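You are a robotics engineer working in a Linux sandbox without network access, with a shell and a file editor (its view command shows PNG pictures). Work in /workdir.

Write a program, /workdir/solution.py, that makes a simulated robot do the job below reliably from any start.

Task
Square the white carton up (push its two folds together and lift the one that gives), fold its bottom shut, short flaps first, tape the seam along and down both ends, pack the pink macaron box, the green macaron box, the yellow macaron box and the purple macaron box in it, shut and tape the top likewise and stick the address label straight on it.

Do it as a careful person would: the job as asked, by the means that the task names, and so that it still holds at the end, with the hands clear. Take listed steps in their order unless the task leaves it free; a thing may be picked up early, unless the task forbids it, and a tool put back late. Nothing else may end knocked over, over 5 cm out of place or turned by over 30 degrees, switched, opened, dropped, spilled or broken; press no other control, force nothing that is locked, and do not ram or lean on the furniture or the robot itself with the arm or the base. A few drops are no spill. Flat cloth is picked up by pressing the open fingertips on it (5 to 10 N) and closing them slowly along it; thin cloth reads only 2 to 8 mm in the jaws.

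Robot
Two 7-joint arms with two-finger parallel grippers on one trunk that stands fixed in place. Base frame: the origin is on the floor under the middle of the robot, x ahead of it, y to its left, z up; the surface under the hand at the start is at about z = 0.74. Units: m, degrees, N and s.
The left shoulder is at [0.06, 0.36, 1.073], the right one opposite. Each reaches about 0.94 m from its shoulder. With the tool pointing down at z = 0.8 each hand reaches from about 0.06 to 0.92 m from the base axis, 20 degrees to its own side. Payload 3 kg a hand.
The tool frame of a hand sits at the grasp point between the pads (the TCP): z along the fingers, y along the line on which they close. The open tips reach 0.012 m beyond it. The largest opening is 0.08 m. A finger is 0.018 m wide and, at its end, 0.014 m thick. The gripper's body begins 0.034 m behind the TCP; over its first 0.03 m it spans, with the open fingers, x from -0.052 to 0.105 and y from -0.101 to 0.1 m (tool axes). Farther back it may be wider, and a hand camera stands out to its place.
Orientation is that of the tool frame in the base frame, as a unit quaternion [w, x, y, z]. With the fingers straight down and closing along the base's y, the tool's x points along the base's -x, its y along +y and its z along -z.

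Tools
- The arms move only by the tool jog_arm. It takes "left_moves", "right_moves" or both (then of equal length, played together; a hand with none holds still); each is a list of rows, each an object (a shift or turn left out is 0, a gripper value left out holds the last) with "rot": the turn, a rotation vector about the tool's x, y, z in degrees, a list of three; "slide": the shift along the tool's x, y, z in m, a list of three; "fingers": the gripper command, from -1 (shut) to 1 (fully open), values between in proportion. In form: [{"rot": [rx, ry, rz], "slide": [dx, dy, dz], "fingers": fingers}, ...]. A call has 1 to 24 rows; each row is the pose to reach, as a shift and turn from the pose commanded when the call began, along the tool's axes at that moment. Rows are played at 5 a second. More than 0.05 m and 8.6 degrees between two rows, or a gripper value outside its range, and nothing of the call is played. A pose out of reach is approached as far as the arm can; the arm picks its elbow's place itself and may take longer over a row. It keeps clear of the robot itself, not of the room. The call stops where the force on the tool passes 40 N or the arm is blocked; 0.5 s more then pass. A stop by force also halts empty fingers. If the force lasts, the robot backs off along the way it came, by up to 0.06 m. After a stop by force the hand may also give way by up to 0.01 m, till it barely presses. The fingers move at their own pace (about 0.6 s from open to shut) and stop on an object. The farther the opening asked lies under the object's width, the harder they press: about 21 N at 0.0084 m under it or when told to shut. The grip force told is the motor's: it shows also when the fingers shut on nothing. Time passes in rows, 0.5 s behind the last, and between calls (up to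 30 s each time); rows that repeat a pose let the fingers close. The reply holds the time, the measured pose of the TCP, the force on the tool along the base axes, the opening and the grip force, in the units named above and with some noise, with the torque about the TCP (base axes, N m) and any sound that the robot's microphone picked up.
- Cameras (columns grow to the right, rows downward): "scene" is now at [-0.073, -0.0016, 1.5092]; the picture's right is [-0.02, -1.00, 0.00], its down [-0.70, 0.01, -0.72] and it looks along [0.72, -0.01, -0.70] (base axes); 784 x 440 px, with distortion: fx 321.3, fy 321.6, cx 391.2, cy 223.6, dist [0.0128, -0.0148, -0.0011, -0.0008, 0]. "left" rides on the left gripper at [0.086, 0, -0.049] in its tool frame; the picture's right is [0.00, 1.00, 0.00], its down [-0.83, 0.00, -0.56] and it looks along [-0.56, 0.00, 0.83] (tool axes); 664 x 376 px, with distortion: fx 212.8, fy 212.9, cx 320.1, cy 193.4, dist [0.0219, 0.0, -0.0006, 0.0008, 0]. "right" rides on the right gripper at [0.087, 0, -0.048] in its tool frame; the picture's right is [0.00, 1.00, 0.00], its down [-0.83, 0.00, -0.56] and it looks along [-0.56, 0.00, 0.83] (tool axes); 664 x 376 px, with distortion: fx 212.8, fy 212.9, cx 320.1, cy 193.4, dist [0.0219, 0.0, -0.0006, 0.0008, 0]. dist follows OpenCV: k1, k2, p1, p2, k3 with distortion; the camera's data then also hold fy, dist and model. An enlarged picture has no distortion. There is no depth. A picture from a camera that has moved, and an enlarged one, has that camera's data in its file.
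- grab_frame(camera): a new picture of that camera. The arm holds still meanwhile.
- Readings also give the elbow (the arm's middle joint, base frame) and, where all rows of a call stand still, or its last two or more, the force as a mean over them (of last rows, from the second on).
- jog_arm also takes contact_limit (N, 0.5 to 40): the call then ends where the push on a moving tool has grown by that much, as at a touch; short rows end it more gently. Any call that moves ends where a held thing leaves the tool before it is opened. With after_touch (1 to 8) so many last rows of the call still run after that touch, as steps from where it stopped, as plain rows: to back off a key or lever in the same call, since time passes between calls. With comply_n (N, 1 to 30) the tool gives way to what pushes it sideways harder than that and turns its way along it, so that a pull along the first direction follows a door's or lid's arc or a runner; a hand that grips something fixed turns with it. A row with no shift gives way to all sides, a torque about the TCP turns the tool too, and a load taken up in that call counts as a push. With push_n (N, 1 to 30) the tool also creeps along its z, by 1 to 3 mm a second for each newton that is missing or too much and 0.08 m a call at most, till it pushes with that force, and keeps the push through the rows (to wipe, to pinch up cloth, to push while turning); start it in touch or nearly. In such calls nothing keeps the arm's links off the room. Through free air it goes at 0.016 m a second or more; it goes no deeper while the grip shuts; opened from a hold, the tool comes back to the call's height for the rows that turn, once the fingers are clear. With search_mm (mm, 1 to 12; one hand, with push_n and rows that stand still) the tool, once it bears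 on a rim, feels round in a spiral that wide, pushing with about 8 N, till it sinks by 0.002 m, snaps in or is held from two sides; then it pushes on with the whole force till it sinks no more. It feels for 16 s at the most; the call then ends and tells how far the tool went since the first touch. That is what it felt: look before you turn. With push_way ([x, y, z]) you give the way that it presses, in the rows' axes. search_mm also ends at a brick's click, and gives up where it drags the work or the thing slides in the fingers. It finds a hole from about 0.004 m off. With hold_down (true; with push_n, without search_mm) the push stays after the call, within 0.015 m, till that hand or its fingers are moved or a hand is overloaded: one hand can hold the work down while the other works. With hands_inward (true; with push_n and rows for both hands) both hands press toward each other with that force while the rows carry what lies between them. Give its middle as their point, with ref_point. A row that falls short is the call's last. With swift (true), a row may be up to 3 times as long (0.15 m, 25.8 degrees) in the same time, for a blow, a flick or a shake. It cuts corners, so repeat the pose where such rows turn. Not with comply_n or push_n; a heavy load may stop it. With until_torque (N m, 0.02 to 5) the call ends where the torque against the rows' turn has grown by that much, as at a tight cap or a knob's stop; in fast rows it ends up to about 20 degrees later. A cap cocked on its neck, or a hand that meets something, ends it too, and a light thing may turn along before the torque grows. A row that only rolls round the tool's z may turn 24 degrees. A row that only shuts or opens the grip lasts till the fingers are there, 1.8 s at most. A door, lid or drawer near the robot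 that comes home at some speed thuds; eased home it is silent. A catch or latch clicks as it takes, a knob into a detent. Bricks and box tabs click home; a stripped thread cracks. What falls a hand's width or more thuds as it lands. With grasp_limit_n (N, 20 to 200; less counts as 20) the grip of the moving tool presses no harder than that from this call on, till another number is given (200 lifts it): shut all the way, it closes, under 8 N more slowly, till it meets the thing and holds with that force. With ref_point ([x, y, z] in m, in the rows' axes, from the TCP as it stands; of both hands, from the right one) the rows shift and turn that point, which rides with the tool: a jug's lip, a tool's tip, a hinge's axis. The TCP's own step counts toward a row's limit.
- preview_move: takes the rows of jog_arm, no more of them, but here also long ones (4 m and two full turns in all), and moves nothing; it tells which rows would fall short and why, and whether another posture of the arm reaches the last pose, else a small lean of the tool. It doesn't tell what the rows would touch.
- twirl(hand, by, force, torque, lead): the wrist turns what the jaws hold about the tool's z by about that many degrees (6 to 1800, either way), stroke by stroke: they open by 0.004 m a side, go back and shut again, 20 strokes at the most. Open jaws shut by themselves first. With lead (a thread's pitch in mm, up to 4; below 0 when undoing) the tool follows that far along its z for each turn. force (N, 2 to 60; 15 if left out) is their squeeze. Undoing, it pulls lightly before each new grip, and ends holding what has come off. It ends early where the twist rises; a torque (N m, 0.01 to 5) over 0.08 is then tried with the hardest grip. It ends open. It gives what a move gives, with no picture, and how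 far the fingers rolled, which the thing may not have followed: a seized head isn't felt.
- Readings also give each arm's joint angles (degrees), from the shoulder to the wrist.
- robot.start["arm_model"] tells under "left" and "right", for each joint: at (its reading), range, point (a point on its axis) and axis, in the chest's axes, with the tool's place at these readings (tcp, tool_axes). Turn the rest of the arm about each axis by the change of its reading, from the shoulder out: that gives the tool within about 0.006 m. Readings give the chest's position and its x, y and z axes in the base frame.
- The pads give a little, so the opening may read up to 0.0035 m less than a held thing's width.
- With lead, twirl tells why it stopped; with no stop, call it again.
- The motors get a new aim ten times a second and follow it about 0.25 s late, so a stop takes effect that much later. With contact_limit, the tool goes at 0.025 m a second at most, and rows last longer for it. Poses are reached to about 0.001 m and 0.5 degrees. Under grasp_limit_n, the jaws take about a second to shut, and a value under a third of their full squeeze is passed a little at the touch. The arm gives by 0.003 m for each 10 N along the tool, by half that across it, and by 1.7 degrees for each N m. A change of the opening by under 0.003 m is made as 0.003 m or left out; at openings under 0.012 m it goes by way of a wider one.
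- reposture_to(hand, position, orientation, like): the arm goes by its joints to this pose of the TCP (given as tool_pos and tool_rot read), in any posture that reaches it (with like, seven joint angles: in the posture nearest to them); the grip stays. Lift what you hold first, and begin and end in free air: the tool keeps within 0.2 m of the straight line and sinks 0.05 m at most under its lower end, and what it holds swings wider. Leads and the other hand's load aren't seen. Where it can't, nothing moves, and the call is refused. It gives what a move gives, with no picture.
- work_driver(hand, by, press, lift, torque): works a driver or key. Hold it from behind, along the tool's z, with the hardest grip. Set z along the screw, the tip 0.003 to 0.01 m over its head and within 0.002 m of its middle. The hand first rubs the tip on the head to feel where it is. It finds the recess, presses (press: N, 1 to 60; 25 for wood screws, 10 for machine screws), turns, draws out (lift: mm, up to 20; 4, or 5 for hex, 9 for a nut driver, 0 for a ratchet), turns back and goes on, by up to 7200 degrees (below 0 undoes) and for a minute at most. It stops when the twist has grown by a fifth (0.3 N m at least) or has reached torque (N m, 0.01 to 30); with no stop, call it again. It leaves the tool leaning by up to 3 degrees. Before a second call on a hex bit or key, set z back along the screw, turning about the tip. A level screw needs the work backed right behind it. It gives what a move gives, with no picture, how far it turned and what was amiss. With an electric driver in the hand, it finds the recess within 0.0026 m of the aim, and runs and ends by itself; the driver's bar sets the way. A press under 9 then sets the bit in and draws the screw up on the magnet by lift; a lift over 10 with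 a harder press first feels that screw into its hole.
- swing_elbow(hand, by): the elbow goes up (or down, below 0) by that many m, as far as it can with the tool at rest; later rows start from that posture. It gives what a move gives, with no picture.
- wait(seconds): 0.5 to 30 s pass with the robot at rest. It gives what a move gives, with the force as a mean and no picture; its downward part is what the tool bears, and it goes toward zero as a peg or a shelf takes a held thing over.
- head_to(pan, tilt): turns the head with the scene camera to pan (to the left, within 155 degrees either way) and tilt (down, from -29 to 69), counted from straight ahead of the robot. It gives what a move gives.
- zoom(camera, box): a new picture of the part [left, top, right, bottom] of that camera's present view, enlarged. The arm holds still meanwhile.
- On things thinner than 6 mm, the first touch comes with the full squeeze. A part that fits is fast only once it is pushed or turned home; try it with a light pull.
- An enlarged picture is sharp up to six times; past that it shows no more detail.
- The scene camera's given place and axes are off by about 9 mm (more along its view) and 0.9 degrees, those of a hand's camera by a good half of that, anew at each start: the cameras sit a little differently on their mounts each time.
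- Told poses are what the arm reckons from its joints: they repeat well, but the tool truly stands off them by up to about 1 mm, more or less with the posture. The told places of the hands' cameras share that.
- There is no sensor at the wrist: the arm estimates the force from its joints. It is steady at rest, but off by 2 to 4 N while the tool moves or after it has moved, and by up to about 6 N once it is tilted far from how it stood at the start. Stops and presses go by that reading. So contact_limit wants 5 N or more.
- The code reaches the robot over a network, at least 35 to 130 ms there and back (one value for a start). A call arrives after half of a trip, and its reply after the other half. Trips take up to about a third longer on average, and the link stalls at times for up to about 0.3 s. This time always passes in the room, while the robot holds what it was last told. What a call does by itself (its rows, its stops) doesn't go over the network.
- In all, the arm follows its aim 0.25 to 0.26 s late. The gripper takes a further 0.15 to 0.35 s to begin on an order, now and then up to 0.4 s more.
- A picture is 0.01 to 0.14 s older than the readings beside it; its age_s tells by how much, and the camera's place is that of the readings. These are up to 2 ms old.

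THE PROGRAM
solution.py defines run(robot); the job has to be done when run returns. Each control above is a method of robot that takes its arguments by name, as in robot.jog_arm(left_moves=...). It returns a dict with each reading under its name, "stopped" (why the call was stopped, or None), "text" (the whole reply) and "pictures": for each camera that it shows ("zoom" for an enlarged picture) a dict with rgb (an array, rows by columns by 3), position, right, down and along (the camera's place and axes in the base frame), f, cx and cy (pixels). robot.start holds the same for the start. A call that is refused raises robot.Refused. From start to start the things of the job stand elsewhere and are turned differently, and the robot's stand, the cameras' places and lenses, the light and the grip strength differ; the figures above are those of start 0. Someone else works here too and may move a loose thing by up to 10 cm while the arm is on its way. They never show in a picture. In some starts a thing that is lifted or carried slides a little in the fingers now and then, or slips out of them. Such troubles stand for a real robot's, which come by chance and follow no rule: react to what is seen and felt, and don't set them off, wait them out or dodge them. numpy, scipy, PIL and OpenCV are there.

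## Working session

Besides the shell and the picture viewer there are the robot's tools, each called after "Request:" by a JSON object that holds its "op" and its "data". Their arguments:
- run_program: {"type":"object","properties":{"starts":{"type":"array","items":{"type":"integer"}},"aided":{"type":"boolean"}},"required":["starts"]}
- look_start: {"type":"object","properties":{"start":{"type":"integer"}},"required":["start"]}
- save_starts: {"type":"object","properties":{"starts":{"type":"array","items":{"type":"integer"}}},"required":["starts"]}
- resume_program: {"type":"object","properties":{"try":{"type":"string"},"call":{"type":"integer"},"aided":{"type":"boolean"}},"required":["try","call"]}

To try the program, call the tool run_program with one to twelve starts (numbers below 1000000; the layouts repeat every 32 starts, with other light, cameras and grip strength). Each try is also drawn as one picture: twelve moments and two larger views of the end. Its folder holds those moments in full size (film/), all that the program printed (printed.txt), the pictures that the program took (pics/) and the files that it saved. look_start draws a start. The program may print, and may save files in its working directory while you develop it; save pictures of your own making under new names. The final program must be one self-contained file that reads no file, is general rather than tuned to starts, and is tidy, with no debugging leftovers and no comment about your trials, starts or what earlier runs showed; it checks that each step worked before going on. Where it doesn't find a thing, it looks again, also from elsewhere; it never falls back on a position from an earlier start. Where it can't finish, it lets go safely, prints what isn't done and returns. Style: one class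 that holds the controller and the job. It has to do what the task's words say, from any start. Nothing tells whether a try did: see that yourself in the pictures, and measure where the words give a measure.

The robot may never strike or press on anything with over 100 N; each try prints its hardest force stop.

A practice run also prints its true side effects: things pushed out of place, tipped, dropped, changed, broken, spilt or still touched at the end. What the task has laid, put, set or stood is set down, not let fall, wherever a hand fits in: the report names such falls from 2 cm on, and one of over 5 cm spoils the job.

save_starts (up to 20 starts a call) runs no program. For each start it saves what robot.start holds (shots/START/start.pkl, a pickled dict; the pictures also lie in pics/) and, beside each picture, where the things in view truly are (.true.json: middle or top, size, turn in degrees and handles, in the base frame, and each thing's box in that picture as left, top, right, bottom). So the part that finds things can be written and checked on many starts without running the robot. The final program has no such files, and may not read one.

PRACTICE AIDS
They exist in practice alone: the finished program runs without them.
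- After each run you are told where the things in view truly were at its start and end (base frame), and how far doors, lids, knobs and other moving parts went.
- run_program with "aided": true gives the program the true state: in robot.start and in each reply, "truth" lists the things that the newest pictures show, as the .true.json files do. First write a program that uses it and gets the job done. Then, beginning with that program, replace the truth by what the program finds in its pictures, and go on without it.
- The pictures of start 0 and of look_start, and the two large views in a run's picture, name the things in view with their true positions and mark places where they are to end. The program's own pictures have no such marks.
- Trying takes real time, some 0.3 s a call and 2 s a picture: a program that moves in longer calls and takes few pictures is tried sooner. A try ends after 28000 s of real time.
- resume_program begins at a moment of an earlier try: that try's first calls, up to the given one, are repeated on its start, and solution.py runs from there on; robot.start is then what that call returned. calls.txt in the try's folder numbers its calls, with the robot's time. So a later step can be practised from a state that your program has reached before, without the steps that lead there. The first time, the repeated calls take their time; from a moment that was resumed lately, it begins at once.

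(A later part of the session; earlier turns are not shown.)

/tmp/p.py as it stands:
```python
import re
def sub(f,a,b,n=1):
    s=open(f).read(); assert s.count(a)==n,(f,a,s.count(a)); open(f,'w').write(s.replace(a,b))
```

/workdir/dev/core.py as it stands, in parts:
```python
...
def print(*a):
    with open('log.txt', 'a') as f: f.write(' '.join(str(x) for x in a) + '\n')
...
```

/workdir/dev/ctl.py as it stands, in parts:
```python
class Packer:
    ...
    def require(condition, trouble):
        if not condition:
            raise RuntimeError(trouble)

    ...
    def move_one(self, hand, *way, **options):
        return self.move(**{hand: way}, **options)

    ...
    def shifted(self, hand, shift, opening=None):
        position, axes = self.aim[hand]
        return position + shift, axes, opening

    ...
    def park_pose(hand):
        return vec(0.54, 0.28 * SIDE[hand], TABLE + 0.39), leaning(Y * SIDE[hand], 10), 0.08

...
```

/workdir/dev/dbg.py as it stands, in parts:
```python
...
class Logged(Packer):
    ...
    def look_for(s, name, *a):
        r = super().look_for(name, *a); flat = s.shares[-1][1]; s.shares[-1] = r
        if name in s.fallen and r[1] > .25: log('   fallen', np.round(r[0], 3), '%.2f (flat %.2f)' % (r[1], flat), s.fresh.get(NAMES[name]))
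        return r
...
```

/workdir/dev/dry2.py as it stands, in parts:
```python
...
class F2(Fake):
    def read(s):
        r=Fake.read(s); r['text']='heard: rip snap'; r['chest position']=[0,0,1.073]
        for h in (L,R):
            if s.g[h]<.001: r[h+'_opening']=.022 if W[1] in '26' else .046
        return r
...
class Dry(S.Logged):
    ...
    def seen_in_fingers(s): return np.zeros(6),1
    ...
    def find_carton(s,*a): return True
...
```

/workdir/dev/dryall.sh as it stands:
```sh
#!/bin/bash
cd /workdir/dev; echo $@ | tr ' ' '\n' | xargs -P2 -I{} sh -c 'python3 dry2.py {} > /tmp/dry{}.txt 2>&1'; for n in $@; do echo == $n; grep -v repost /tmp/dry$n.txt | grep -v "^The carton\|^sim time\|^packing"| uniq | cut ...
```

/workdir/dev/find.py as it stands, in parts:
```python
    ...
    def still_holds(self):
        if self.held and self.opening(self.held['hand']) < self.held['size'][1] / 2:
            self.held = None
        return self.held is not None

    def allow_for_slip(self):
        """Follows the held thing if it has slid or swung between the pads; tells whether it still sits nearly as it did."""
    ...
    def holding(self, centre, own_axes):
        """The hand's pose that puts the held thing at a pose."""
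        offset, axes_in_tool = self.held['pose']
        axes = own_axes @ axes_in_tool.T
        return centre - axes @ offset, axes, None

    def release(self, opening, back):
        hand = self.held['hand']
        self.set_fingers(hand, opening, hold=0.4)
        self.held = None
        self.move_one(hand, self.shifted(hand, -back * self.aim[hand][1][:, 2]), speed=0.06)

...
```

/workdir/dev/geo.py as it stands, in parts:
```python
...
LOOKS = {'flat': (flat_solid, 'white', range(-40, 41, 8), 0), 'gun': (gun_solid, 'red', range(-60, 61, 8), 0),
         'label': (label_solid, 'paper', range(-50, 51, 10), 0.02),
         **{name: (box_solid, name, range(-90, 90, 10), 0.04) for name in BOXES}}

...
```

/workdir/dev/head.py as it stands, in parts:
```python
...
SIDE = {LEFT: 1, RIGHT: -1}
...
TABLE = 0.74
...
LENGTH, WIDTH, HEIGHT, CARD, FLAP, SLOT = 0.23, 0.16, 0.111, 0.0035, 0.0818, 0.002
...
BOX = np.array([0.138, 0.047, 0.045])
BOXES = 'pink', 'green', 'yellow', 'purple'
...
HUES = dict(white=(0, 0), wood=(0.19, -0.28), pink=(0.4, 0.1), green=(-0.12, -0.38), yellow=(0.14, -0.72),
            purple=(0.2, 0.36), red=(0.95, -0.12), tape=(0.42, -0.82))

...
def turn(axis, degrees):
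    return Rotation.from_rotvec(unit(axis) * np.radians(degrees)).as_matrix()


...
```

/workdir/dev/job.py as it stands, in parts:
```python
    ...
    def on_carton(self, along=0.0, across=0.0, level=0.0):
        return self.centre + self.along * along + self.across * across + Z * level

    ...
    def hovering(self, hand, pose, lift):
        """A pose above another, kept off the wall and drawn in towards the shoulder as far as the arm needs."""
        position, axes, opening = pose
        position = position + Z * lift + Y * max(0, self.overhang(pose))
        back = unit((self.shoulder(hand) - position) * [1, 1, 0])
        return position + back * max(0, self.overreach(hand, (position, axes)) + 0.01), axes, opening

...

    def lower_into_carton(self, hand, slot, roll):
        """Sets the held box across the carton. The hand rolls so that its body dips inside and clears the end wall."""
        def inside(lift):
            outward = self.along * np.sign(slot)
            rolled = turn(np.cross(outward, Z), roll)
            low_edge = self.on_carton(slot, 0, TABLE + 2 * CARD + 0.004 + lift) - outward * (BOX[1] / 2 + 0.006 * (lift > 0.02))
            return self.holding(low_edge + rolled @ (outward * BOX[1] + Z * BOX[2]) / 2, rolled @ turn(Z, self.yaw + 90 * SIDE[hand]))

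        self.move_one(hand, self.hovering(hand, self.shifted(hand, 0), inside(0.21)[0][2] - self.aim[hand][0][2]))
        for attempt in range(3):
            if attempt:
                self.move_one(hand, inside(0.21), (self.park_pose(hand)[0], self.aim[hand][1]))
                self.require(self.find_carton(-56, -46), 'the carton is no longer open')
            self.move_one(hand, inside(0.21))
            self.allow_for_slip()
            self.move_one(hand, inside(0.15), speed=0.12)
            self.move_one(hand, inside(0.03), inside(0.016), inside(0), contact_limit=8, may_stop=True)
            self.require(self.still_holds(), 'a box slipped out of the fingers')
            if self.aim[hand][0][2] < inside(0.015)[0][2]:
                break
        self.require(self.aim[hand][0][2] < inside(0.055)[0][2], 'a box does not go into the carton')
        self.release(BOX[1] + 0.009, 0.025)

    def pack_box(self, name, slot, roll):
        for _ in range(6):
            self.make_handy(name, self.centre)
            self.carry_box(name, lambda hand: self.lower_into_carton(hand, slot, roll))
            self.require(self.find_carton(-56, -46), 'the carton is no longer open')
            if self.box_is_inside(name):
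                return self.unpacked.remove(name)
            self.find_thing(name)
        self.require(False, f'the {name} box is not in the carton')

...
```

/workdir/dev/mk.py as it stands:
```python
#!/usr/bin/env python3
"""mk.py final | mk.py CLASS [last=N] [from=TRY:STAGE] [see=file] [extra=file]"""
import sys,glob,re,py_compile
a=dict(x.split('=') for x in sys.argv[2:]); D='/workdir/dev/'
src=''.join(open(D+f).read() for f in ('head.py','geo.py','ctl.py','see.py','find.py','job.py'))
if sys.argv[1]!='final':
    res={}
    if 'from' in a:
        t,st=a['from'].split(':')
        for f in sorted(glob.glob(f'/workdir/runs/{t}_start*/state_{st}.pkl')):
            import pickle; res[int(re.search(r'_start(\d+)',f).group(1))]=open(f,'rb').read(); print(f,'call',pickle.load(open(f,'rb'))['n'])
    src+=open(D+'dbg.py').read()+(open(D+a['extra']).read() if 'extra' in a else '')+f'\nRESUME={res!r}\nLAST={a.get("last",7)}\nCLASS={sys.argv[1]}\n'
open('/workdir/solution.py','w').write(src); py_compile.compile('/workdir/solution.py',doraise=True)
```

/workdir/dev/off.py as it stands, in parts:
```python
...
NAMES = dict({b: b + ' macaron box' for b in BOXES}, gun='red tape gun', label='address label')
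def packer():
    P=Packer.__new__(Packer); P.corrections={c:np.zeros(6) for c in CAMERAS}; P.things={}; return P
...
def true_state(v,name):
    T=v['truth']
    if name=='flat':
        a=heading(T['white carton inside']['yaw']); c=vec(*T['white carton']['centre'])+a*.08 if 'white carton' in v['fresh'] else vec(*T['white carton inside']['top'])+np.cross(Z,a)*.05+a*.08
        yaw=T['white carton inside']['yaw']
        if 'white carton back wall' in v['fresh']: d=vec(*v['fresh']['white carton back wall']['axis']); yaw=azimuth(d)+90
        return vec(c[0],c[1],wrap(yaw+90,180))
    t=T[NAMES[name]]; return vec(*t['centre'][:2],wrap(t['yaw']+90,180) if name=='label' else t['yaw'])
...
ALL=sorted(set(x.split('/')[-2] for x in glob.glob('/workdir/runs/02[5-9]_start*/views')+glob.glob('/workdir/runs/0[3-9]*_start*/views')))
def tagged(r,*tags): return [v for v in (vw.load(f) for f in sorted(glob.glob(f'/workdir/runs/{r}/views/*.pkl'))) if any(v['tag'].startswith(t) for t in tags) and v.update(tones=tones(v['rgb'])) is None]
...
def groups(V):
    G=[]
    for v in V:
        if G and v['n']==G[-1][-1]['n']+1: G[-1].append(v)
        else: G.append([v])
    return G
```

View /workdir/pics/m.png

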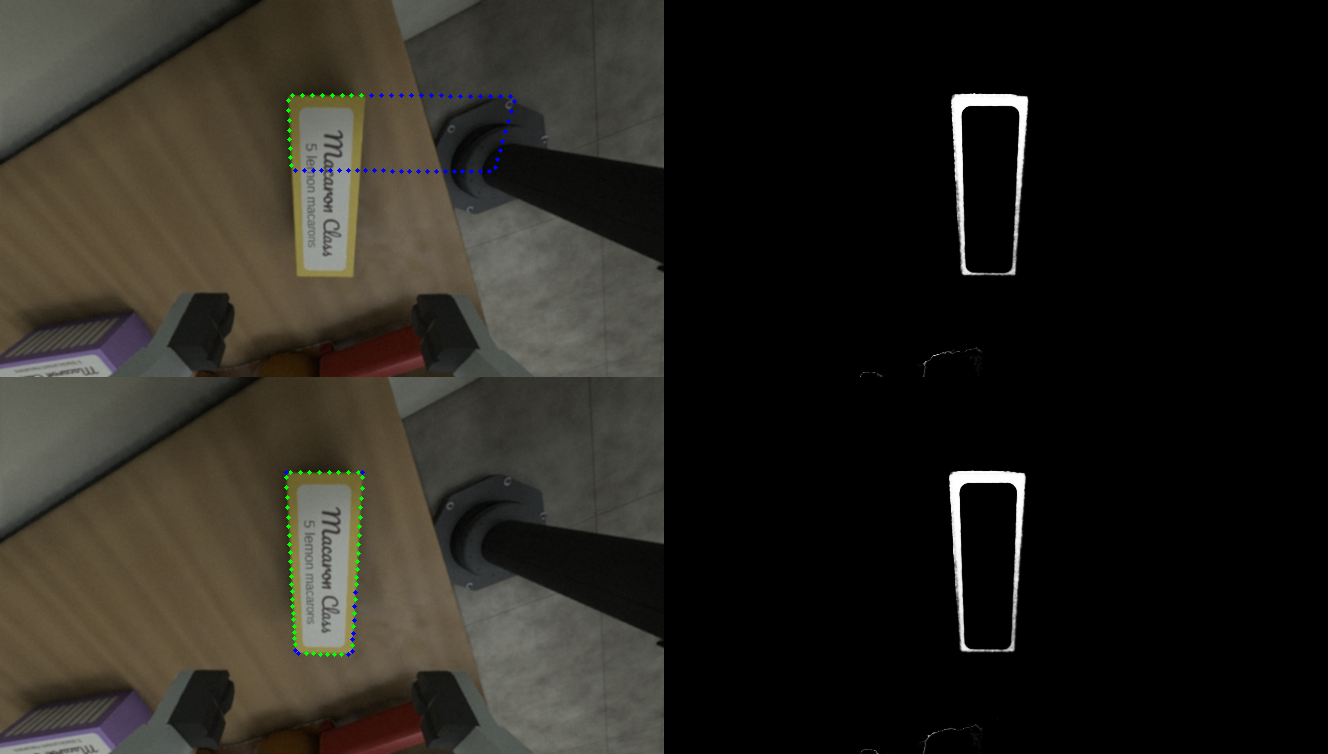

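```bash
cd /workdir/dev; sed -i "s/range(-90, 90, 10), 0.04) for name in BOXES/range(-90, 90, 10), 0.06) for name in BOXES/" geo.py; cat > t38.py <<'EOF'
exec(open('off.py').read())
R=[r for r in ALL if r[:3] in('041','039')]
D={r:[v for v in tagged(r,'held red')] for r in R}
def held(v):
    P=packer(); P.corrections=v['corrections']; P.held=v['held']; P.measured=lambda h:v['hands'][h][:2]; P.picture=lambda h:v
    return P.seen_in_fingers()
ims=[]
for red in ((.95,-.12),(.8,-.08)):
    HUES['red']=red; print(red)
    for r in R:
        res=[held(v) for v in D[r][:6]]
        print(r,' '.join('%.2f(%.0f,%.0f)'%(s,st[2]*1000,st[4]) for st,s in res))
EOF
time python3 t38.py
```

```text
(0.95, -0.12)
039_start0 0.88(2,1) 0.92(1,1) 0.84(3,-1)
039_start11 0.86(1,1) 0.75(-1,-3) 0.73(8,6) 0.71(-4,0) 0.77(1,-1) 0.86(0,4)
039_start12 0.88(0,0) 0.80(0,-2) 0.76(7,4) 0.78(-4,0) 0.78(-1,-3) 0.88(-1,2)
039_start14 0.88(0,1) 0.85(-0,1) 0.83(0,-1) 0.88(-0,1) 0.73(0,-0) 0.90(1,2)
039_start34 0.86(-1,-1) 0.71(3,1) 0.72(4,-1) 0.72(-9,-6) 0.72(2,5) 0.76(-2,-3)
039_start39 0.88(-1,-0) 0.79(-1,-4) 0.70(8,5) 0.77(-9,-5) 0.75(2,1) 0.88(-1,8)
039_start45 0.84(1,1) 0.84(-2,-1) 0.85(2,1) 0.84(3,5) 0.79(-0,-2) 0.83(3,6)
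039_start8 0.92(1,-0) 0.86(1,-2) 0.93(2,-1) 0.89(1,1) 0.75(3,1) 0.88(2,4)
041_start16 
041_start17 
041_start18 0.88(-1,0) 0.82(-2,-3) 0.85(1,1) 0.77(1,4) 0.78(-1,-2) 0.88(-3,2)
041_start19 0.90(-1,-0) 0.75(-3,-4) 0.72(1,1) 0.66(-2,-0) 0.73(-2,-1) 0.86(-0,4)
041_start20 0.89(0,-0) 0.81(-2,-4) 0.78(0,-0) 0.86(0,0) 0.76(2,2) 0.89(-1,1)
041_start21 0.88(3,3) 0.32(-2,-3) 0.82(2,5) 0.87(3,1) 0.28(2,-1) 0.89(4,2)
041_start22 0.82(2,2) 0.76(2,1) 0.67(6,2) 0.78(-2,1) 0.72(-1,-1) 0.88(2,4)
041_start23 0.84(-0,-1) 0.91(1,-3) 0.93(0,-2) 0.91(-0,0) 0.79(2,1) 0.87(-2,1)
041_start24 0.85(0,1) 0.57(-2,-4) 0.62(8,5) 0.57(-7,-4) 0.68(3,2) 0.87(-0,2)
041_start25 0.81(1,0) 0.74(2,-3) 0.67(7,4) 0.70(-2,0) 0.76(2,-2) 0.83(-1,2)
(0.8, -0.08)
039_start0 0.95(2,1) 0.93(1,1) 0.91(2,-1)
039_start11 0.93(0,1) 0.87(1,0) 0.83(7,6) 0.83(-5,0) 0.82(1,-1) 0.93(0,4)
039_start12 0.95(0,0) 0.85(1,0) 0.87(2,0) 0.85(-5,-1) 0.86(0,-2) 0.95(-1,2)
039_start14 0.93(0,1) 0.92(0,2) 0.91(1,-0) 0.93(0,2) 0.79(1,-0) 0.91(1,2)
039_start34 0.90(-2,-1) 0.78(2,1) 0.83(-3,-6) 0.84(-8,-5) 0.84(-1,3) 0.81(-2,-3)
039_start39 0.93(-1,-0) 0.90(1,-1) 0.82(8,5) 0.87(-8,-2) 0.82(-0,0) 0.87(-3,7)
039_start45 0.93(-0,0) 0.93(-1,-0) 0.93(2,1) 0.92(2,3) 0.86(0,-2) 0.92(1,4)
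039_start8 0.94(-0,-1) 0.94(1,-2) 0.95(2,-0) 0.91(1,1) 0.84(1,-0) 0.95(-1,2)
041_start16 
041_start17 
041_start18 0.91(-2,1) 0.91(-0,-0) 0.93(1,1) 0.82(0,4) 0.84(-1,-1) 0.92(-3,1)
041_start19 0.92(-1,-0) 0.88(-1,-0) 0.85(1,1) 0.82(1,4) 0.84(-1,-1) 0.92(-0,4)
041_start20 0.93(-1,-1) 0.90(-2,-4) 0.90(0,0) 0.90(0,0) 0.83(1,1) 0.92(-1,1)
041_start21 0.90(3,3) 0.70(-0,-3) 0.93(1,4) 0.94(4,2) 0.75(1,-3) 0.97(4,2)
041_start22 0.91(-1,-0) 0.88(0,-0) 0.87(0,-3) 0.85(-4,-1) 0.86(1,1) 0.92(2,4)
041_start23 0.86(-0,-1) 0.98(1,-2) 0.98(0,-2) 0.96(0,1) 0.87(-0,-1) 0.90(-2,1)
041_start24 0.92(-1,-1) 0.75(-2,-3) 0.81(8,5) 0.82(-4,0) 0.77(4,3) 0.93(-0,3)
041_start25 0.86(1,0) 0.83(2,-1) 0.88(2,0) 0.81(-2,0) 0.85(0,-3) 0.86(-1,2)
real	0m39.243s
user	0m36.451s
sys	0m1.788s
```

```bash
cd /workdir/dev; cat > t39.py <<'EOF'
exec(open('off.py').read())
import collections
R=[r for r in ALL if r[:3] in('041',)]+['039_start0','039_start11','039_start14','039_start34']
new=sys.argv[1]=='new'
if new: HUES['red']=(.8,-.08)
else: LOOKS.update({n:(*LOOKS[n][:3],.04) for n in BOXES})
out=collections.defaultdict(list)
for r in R:
    for G in groups(tagged(r,'sight pink','sight gun','sight yellow','sight green','sight purple')):
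        v=G[0]; name=v['tag'].split()[1]
        if len(G)>1 or NAMES[name] not in v['fresh']: continue
        P=packer(); P.corrections=v['corrections']; P.fallen={}
        st,sh=P.look_for(name,G,v['things'][name][0],(.12,.12)); t=true_state(v,name)
        out[name,v['camera']=='scene'].append((round(float(sh),2),int(np.linalg.norm((st-t)[:2])*1000)))
for k in sorted(out): print(sys.argv[1],k,len(out[k]),sorted(out[k])[:6],'max err',max(e for _,e in out[k]))
EOF
(python3 t39.py old > /tmp/a.txt & python3 t39.py new > /tmp/b.txt; wait); cat /tmp/a.txt /tmp/b.txt
```

```text
old ('green', False) 13 [(0.97, 0), (0.97, 0), (0.97, 0), (0.97, 1), (0.97, 2), (0.97, 2)] max err 3
old ('green', True) 2 [(1.0, 1), (1.0, 2)] max err 2
old ('gun', False) 28 [(0.89, 2), (0.9, 1), (0.9, 2), (0.91, 2), (0.92, 0), (0.92, 1)] max err 2
old ('gun', True) 20 [(0.92, 1), (0.93, 2), (0.95, 0), (0.95, 1), (0.95, 1), (0.95, 3)] max err 3
old ('pink', False) 12 [(0.72, 1), (0.99, 0), (0.99, 0), (0.99, 1), (0.99, 1), (0.99, 2)] max err 2
old ('pink', True) 2 [(0.61, 3), (1.0, 1)] max err 3
old ('purple', False) 11 [(0.94, 0), (0.94, 0), (0.97, 0), (0.97, 0), (0.97, 1), (0.97, 1)] max err 2
old ('yellow', False) 15 [(0.26, 64), (0.26, 64), (0.26, 64), (0.59, 15), (0.72, 1), (0.82, 0)] max err 64
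old ('yellow', True) 4 [(0.99, 3), (1.0, 2), (1.0, 2), (1.0, 2)] max err 3
new ('green', False) 13 [(0.97, 0), (0.97, 0), (0.97, 0), (0.97, 1), (0.97, 2), (0.97, 2)] max err 3
new ('green', True) 2 [(1.0, 1), (1.0, 2)] max err 2
new ('gun', False) 28 [(0.88, 2), (0.9, 1), (0.9, 1), (0.9, 2), (0.91, 1), (0.93, 0)] max err 2
new ('gun', True) 20 [(0.92, 1), (0.92, 2), (0.94, 2), (0.95, 0), (0.95, 1), (0.96, 1)] max err 3
new ('pink', False) 12 [(0.72, 1), (0.99, 0), (0.99, 0), (0.99, 1), (0.99, 1), (0.99, 2)] max err 2
new ('pink', True) 2 [(0.61, 3), (1.0, 1)] max err 3
new ('purple', False) 11 [(0.94, 0), (0.94, 0), (0.97, 0), (0.97, 0), (0.97, 1), (0.97, 1)] max err 2
new ('yellow', False) 15 [(0.72, 1), (0.82, 0), (0.82, 0), (0.83, 0), (0.83, 0), (0.84, 0)] max err 2
new ('yellow', True) 4 [(0.99, 3), (1.0, 2), (1.0, 2), (1.0, 2)] max err 3
```

```bash
cd /workdir/dev; cat > /tmp/q.py <<'EOF'
exec(open('/tmp/p.py').read())
sub('head.py',"red=(0.95, -0.12)","red=(0.8, -0.08)")
s=open('job.py').read(); a=s.index("    def lower_into_carton"); b=s.index("    def pack_box")
s=s[:a]+'''    def lower_into_carton(self, hand, slot, roll):
        """Sets the held box across the carton, and nudges its neighbour up on the way.

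        The hand rolls so that its body dips inside and clears the end wall.
        """
        def inside(lift, short=0.0):
            outward = self.along * np.sign(slot)
            rolled = turn(np.cross(outward, Z), roll)
            low_edge = self.on_carton(slot, 0, TABLE + 2 * CARD + 0.004 + lift) - outward * (BOX[1] / 2 + short)
            return self.holding(low_edge + rolled @ (outward * BOX[1] + Z * BOX[2]) / 2, rolled @ turn(Z, self.yaw + 90 * SIDE[hand]))

        self.move_one(hand, self.hovering(hand, self.shifted(hand, 0), inside(0.21)[0][2] - self.aim[hand][0][2]))
        for attempt, short in enumerate((0.014, 0.024, 0.006)):
            if attempt:
                self.move_one(hand, inside(0.21, short), (self.park_pose(hand)[0], self.aim[hand][1]))
                self.require(self.find_carton(-56, -46), 'the carton is no longer open')
            self.move_one(hand, inside(0.21, short))
            self.allow_for_slip()
            self.move_one(hand, inside(0.15, short), speed=0.12)
            self.move_one(hand, inside(0.02, short), inside(0.02), inside(0), contact_limit=8, may_stop=True)
            self.require(self.still_holds(), 'a box slipped out of the fingers')
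            if self.aim[hand][0][2] < inside(0.014)[0][2]:
                break
        self.require(self.aim[hand][0][2] < inside(0.055)[0][2], 'a box does not go into the carton')
        self.release(BOX[1] + 0.009, 0.025)

'''+s[b:]
open('job.py','w').write(s)
EOF
python3 /tmp/q.py; ./mk.py Logged; ./dryall.sh 16 19 20 | grep -v taping; cd ../runs; sed -n '/=== stage 6/,/=== stage 7/p' 041_start22/log.txt | sed 's/|.*//; s/STOP.*now l/STOP/; s/l F\[[-0-9 ]*\]//' | grep -v "feel_for" | cut -c1-150 | head -60
```

```text
== 16
drawn pink [-0.0034 -0.0248  0.    ]
== 19
== 20
=== stage 6 after call 315 t=584 wall=1326
#316 t591 hold_seam:1024<tape_seam:1156 L[477 29 922] F[0 2 1] o50 
#317 t592 hold_seam:1026<tape_seam:1156 L[478 28 869] F[1 3 8] o50 
#318 t597 take_gun:994<tape_seam:1157  R[629 -221 883] F[1 1 0] o59 
  sight gun ['right'] True 0.93 moved [0 1] err [0 0] 0
#320 t598 take_gun:997<tape_seam:1157  R[628 -220 818] F[1 2 0] o59 
#321 t600 take_gun:998<tape_seam:1157  R[627 -220 773] F[0 1 1] o59 
#322 t601 take_hold:654<take_gun:998  R[627 -220 773] F[-1 1 1] o22 
  held [2.1 1.6] 0.82
#324 t605 lift_gun:1013<use_gun:1130  R[640 -241 828] F[0 2 -6] o22 T[-0.4 0.4 0.1] g41 gun[-3 1 -2] t29 
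#325 t608 lift_gun:1014<use_gun:1130  R[642 -256 998] F[-1 3 -6] o22 T[-0.3 0.3 0.1] g41 gun[-2 1 -2] t45 
#326 t613 use_gun:1131<unless_dropped:694  R[693 -178 1091] F[-3 2 -6] o22 T[0.1 0.2 -0.4] g41 gun[-2 1 -1] t89 
#327 t614 take_posture:369<use_gun:1132 reposture_to  R[694 -177 1092] F[-2 2 -6] o22 T[0.1 0.2 -0.4] g41 gun[-2 1 -1] t89 
#328 t617 use_gun:1133<unless_dropped:694  R[754 -38 1072] F[-3 1 -7] o22 T[0.2 0.1 -0.3] g41 gun[-2 1 -1] t89 
  held [-0.5 -2.1] 0.85
#330 t621 lay_strip:1104<use_gun:1135  R[855 -59 864] F[-4 3 -5] o22 T[0.1 0.1 -0.4] g41 gun[-3 1 4] t92 
  held [8.2 3.8] 0.66
#341 t631 roll_tape:1038<tape_stretch:1068  R[842 -62 909] F[0 2 -7] o22 T[0.1 -0.4 -0.7] g40 gun[-3 1 -4] t90 heard: rip 
#342 t636 roll_tape:1038<round_corner:1093  R[769 -45 1020] F[-1 2 -6] o22 T[0.2 0.1 -0.2] g41 gun[-2 1 -4] t91 
#343 t639 roll_tape:1038<round_corner:1093  R[714 -32 1046] F[-1 3 -7] o22 T[0.3 0.2 -0.3] g41 gun[-2 1 -4] t91 
  held [-1.1  2.2] 0.74
#352 t648 roll_tape:1038<tape_stretch:1068  R[653 -14 1045] F[-1 2 4] o22 T[0.1 0.4 -0.2] g40 gun[-2 1 -1] t90 heard: rip 
#353 t650 roll_tape:1038<tape_top:1082  R[599 -2 1047] F[0 2 4] o22 T[0.2 0.3 -0.1] g41 gun[-2 1 -1] t91 heard: rip, rip 
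#354 t655 hold_beside_seam:1030<lay_strip:1109 L[563 71 884] F[0 1 2] o70 r F[-4 3 4] T[0.2 0.5 -0.5] g41 gun[-2 2 -1] t91 
#355 t656 hold_beside_seam:1033<lay_strip:1109 L[564 71 869] F[-6 3 17] o70 r F[-4 3 4] T[0.1 0.6 -0.4] g42 gun[-2 2 -1] t91 
#356 t658 roll_tape:1038<tape_top:1082  R[538 12 1048] F[0 1 3] o22 T[0.1 0.1 -0.2] g41 gun[-3 1 0] t91 heard: rip 
#357 t661 roll_tape:1038<tape_top:1082  R[477 26 1047] F[-1 2 2] o22 T[0.2 0.2 -0.2] g40 gun[-2 1 -1] t90 heard: rip, rip 
#358 t663 roll_tape:1038<tape_top:1082  R[417 39 1046] F[-1 3 2] o22 T[0.1 0.2 -0.2] g41 gun[-3 1 -1] t90 heard: rip 
#359 t668 roll_tape:1038<round_corner:1093  R[289 69 980] F[0 2 -5] o22 T[0.1 0.4 -0. ] g41 gun[-3 1 0] t90 
#360 t672 roll_tape:1038<round_corner:1093  R[248 78 898] F[-1 5 -6] o22 T[0.2 0.4 0. ] g41 gun[-3 1 -1] t90 
  held [-0.7 -2. ] 0.72
#370 t681 roll_tape:1038<tape_stretch:1068  R[252 80 851] F[-8 5 -4] o22 T[-0.1 0.6 -0.2] g41 gun[-3 1 4] t90 
#371 t682 roll_tape:1038<tape_stretch:1070  R[245 81 851] F[-2 2 -5] o22 T[0.1 0.5 -0.2] g41 gun[-4 0 4] t90 
  held [-0.6 -0.8] 0.60
#382 t693 roll_tape:1038<tape_stretch:1068  R[254 82 851] F[-9 3 -4] o22 T[-0. 0.7 0.1] g41 gun[-4 0 8] t90 
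#383 t694 roll_tape:1038<tape_stretch:1070  R[244 84 851] F[2 2 -7] o22 T[0.2 0.4 0.1] g41 gun[-3 1 8] t90 
  held [2.1 0.9] 0.51
#395 t706 roll_tape:1038<tape_stretch:1068  R[253 74 851] F[-11 5 -3] o22 T[-0.1 0.7 0.1] g41 gun[-4 1 8] t90 
#396 t707 roll_tape:1038<tape_stretch:1070  R[243 77 851] F[0 3 -5] o22 T[0.2 0.3 0.1] g41 gun[-3 1 8] t90 
  held [1.5 0.7] 0.49
#407 t718 roll_tape:1038<tape_stretch:1068  R[256 90 852] F[-8 3 -3] o22 T[-0.2 0.6 -0.1] g42 gun[-3 1 8] t90 
#408 t719 roll_tape:1038<tape_stretch:1070  R[246 92 850] F[0 3 -6] o22 T[0.2 0.5 0. ] g41 gun[-4 1 8] t90 
  held [4.1 2.3] 0.47
#421 t732 roll_tape:1038<tape_stretch:1068  R[253 67 851] F[-13 4 -4] o22 T[-0. 0.7 0. ] g41 gun[-4 1 8] t90 heard: rip 
#422 t736 roll_tape:1038<cut_tape:1123  R[304 55 934] F[-4 2 -5] o22 T[-0. 0.5 -0.5] g42 gun[-3 0 8] t94 heard: snap, rip 
#423 t738 lay_strip:1113<use_gun:1135  R[356 43 1073] F[-2 2 -4] o22 T[-0. 0.4 -0.4] g41 gun[-3 2 8] t96 heard: snap 
#424 t740 use_gun:1136<unless_dropped:694  R[555 -126 1112] F[-2 2 -7] o22 T[0. 0.3 -0.4] g41 gun[-3 1 9] t96 
#425 t745 put_down:716<use_gun:1137  R[623 -211 1026] F[1 1 -3] o22 T[-0.2 0.2 0.1] g42 gun[-3 1 8] t12 
#426 t749 put_down:716<use_gun:1137  R[629 -218 858] F[1 2 -2] o22 T[-0.3 0.2 0.1] g41 gun[-3 0 8] t6 
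  held [4.7 6. ] 0.85
#428 t751 put_down:719<use_gun:1137  R[629 -218 806] F[0 1 0] o22 T[-0.2 0.1 0.2] g41 gun[-3 1 2] t2 
#429 t753 put_down:722<use_gun:1137 R[630 -218 773] F[-1 2 -1] o22 T[-0.3 -0. 0. ] g41 gun[-2 1 2] t0 STOP 
#430 t755 release:709<put_down:726 R[629 -218 773] F[0 2 1] o50 T[-0.2 -0. 0.1] g0 gun[-2 1 2] t0 
#431 t756 release:711<put_down:726 R[644 -218 821] F[2 3 0] o50 
#432 t760 park:361<tape_seam:1159 L[539 280 1130] F[0 2 0] o80 R[545 -282 1132] F[1 3 0] o80 
#433 t762 take_posture:369<park:365 reposture_to L[540 280 1130] F[1 3 0] o80 
  carton True 0.65 [ 3 90 92 91 88] moved [ 4 -1] 1 err [-1  0] -0.0
  share tape 0.972
  share tape 0.989
  sight gun ['scene'] True 0.99 moved [2 1] err [ 1 -1] -1
```

```bash
cd /workdir/dev; ls -la; wc -l head.py geo.py ctl.py see.py find.py job.py; cat mk.py
```

```text
total 760
drwxr-xr-x 2 agent agent  4096 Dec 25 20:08 .
drwxr-xr-x 8 agent agent  4096 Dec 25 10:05 ..
-rw-r--r-- 1 agent agent  9475 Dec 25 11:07 core.py
-rw-r--r-- 1 agent agent  6896 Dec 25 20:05 ctl.py
-rw-r--r-- 1 agent agent  9873 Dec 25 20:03 dbg.py
-rw-r--r-- 1 agent agent  4857 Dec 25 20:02 dry.py
-rw-r--r-- 1 agent agent  3510 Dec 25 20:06 dry2.py
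-rw-r--r-- 1 agent agent  1333 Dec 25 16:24 dry3.py
-rwxr-xr-x 1 agent agent   255 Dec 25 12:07 dryall.sh
-rw-r--r-- 1 agent agent  1204 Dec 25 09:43 e1.py
-rw-r--r-- 1 agent agent  2175 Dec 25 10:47 e10.py
-rw-r--r-- 1 agent agent  2392 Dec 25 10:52 e11.py
-rw-r--r-- 1 agent agent  1860 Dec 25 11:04 e12.py
-rw-r--r-- 1 agent agent  1710 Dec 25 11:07 e13.py
-rw-r--r-- 1 agent agent  1634 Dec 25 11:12 e14.py
-rw-r--r-- 1 agent agent  1570 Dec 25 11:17 e15.py
-rw-r--r-- 1 agent agent  2509 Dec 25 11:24 e16.py
-rw-r--r-- 1 agent agent  1271 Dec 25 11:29 e17.py
-rw-r--r-- 1 agent agent  1291 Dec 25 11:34 e18.py
-rw-r--r-- 1 agent agent  1190 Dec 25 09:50 e2.py
-rw-r--r-- 1 agent agent   572 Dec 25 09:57 e3.py
-rw-r--r-- 1 agent agent   918 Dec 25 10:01 e4.py
-rw-r--r-- 1 agent agent  2454 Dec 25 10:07 e5.py
-rw-r--r-- 1 agent agent  4401 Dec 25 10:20 e6.py
-rw-r--r-- 1 agent agent  3097 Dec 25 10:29 e7.py
-rw-r--r-- 1 agent agent   144 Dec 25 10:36 e8.py
-rw-r--r-- 1 agent agent  2149 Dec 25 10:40 e9.py
-rwxr-xr-x 1 agent agent   730 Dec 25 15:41 el.py
-rw-r--r-- 1 agent agent   512 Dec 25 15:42 elmax.py
-rw-r--r-- 1 agent agent 13746 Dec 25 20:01 find.py
-rw-r--r-- 1 agent agent 11706 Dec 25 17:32 find_036.bak
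-rw-r--r-- 1 agent agent 12114 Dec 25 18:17 find_039.bak
-rw-r--r-- 1 agent agent  6962 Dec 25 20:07 geo.py
-rwxr-xr-x 1 agent agent   318 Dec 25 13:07 gl.sh
-rw-r--r-- 1 agent agent  4386 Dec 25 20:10 head.py
-rw-r--r-- 1 agent agent  3054 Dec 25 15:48 ik.py
-rw-r--r-- 1 agent agent 45003 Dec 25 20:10 job.py
-rw-r--r-- 1 agent agent 34944 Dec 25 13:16 job_027.bak
-rw-r--r-- 1 agent agent 35169 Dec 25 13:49 job_028.bak
-rw-r--r-- 1 agent agent 36744 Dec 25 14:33 job_029.bak
-rw-r--r-- 1 agent agent 37281 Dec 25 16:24 job_033.bak
-rw-r--r-- 1 agent agent 40606 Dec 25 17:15 job_036.bak
-rw-r--r-- 1 agent agent 43205 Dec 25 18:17 job_039.bak
-rw-r--r-- 1 agent agent 44132 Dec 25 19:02 job_040.bak
-rw-r--r-- 1 agent agent  1033 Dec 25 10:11 lay.py
-rw-r--r-- 1 agent agent   293 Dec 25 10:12 ld.py
-rwxr-xr-x 1 agent agent   859 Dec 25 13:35 mk.py
-rwxr-xr-x 1 agent agent   138 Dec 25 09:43 mk.sh
-rwxr-xr-x 1 agent agent   923 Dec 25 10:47 mont.py
-rw-r--r-- 1 agent agent  2955 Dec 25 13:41 off.py
-rwxr-xr-x 1 agent agent   219 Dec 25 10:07 pr.sh
-rw-r--r-- 1 agent agent  7369 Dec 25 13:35 see.py
-rw-r--r-- 1 agent agent  1535 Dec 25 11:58 see0.py
-rw-r--r-- 1 agent agent   857 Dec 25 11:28 t1.py
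-rw-r--r-- 1 agent agent  1443 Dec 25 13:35 t10.py
-rw-r--r-- 1 agent agent   720 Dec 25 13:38 t11.py
-rw-r--r-- 1 agent agent   621 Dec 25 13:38 t12.py
-rw-r--r-- 1 agent agent   805 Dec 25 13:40 t13.py
-rw-r--r-- 1 agent agent   502 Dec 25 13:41 t14.py
-rw-r--r-- 1 agent agent   916 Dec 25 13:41 t15.py
-rw-r--r-- 1 agent agent   727 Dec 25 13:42 t16.py
-rw-r--r-- 1 agent agent   501 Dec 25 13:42 t17.py
-rw-r--r-- 1 agent agent  1458 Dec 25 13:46 t18.py
-rw-r--r-- 1 agent agent   532 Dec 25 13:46 t19.py
-rw-r--r-- 1 agent agent  2574 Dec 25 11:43 t2.py
-rw-r--r-- 1 agent agent  2031 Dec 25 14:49 t20.py
-rw-r--r-- 1 agent agent   862 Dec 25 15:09 t21.py
-rw-r--r-- 1 agent agent  1198 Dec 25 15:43 t22.py
-rw-r--r-- 1 agent agent   869 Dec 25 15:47 t23.py
-rw-r--r-- 1 agent agent   271 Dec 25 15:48 t24.py
-rw-r--r-- 1 agent agent  1932 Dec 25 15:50 t25.py
-rw-r--r-- 1 agent agent   976 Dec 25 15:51 t26.py
-rw-r--r-- 1 agent agent   637 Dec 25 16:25 t27.py
-rw-r--r-- 1 agent agent   327 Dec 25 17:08 t28.py
-rw-r--r-- 1 agent agent   677 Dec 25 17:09 t29.py
-rw-r--r-- 1 agent agent   798 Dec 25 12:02 t3.py
-rw-r--r-- 1 agent agent   807 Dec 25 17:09 t30.py
-rw-r--r-- 1 agent agent   701 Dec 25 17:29 t31.py
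-rw-r--r-- 1 agent agent   323 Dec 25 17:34 t32.py
-rw-r--r-- 1 agent agent   961 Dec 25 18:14 t33.py
-rw-r--r-- 1 agent agent   851 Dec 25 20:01 t34.py
-rw-r--r-- 1 agent agent   429 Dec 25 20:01 t35.py
-rw-r--r-- 1 agent agent   718 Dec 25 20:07 t36.py
-rw-r--r-- 1 agent agent   857 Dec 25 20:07 t37.py
-rw-r--r-- 1 agent agent   505 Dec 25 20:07 t38.py
-rw-r--r-- 1 agent agent   870 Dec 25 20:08 t39.py
-rw-r--r-- 1 agent agent   782 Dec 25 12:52 t4.py
-rw-r--r-- 1 agent agent  1203 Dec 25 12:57 t5.py
-rw-r--r-- 1 agent agent  1625 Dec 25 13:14 t6.py
-rw-r--r-- 1 agent agent  1139 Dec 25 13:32 t7.py
-rw-r--r-- 1 agent agent  1931 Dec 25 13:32 t8.py
-rw-r--r-- 1 agent agent  1022 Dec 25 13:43 t9.py
-rwxr-xr-x 1 agent agent   391 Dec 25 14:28 tl.sh
-rwxr-xr-x 1 agent agent  1111 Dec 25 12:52 vw.py
-rw-r--r-- 1 agent agent   204 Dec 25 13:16 x1.py
-rw-r--r-- 1 agent agent  1320 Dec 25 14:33 x2.py
-rw-r--r-- 1 agent agent   645 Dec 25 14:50 x3.py
-rw-r--r-- 1 agent agent   415 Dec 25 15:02 x4.py
-rw-r--r-- 1 agent agent   775 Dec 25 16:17 x5.py
-rw-r--r-- 1 agent agent  1606 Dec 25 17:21 x6.py
-rw-r--r-- 1 agent agent  1779 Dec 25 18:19 x7.py
  112 head.py
  125 geo.py
  138 ctl.py
  118 see.py
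  239 find.py
  783 job.py
 1515 total
#!/usr/bin/env python3
"""mk.py final | mk.py CLASS [last=N] [from=TRY:STAGE] [see=file] [extra=file]"""
import sys,glob,re,py_compile
a=dict(x.split('=') for x in sys.argv[2:]); D='/workdir/dev/'
src=''.join(open(D+f).read() for f in ('head.py','geo.py','ctl.py','see.py','find.py','job.py'))
if sys.argv[1]!='final':
    res={}
    if 'from' in a:
        t,st=a['from'].split(':')
        for f in sorted(glob.glob(f'/workdir/runs/{t}_start*/state_{st}.pkl')):
            import pickle; res[int(re.search(r'_start(\d+)',f).group(1))]=open(f,'rb').read(); print(f,'call',pickle.load(open(f,'rb'))['n'])
    src+=open(D+'dbg.py').read()+(open(D+a['extra']).read() if 'extra' in a else '')+f'\nRESUME={res!r}\nLAST={a.get("last",7)}\nCLASS={sys.argv[1]}\n'
open('/workdir/solution.py','w').write(src); py_compile.compile('/workdir/solution.py',doraise=True)
```

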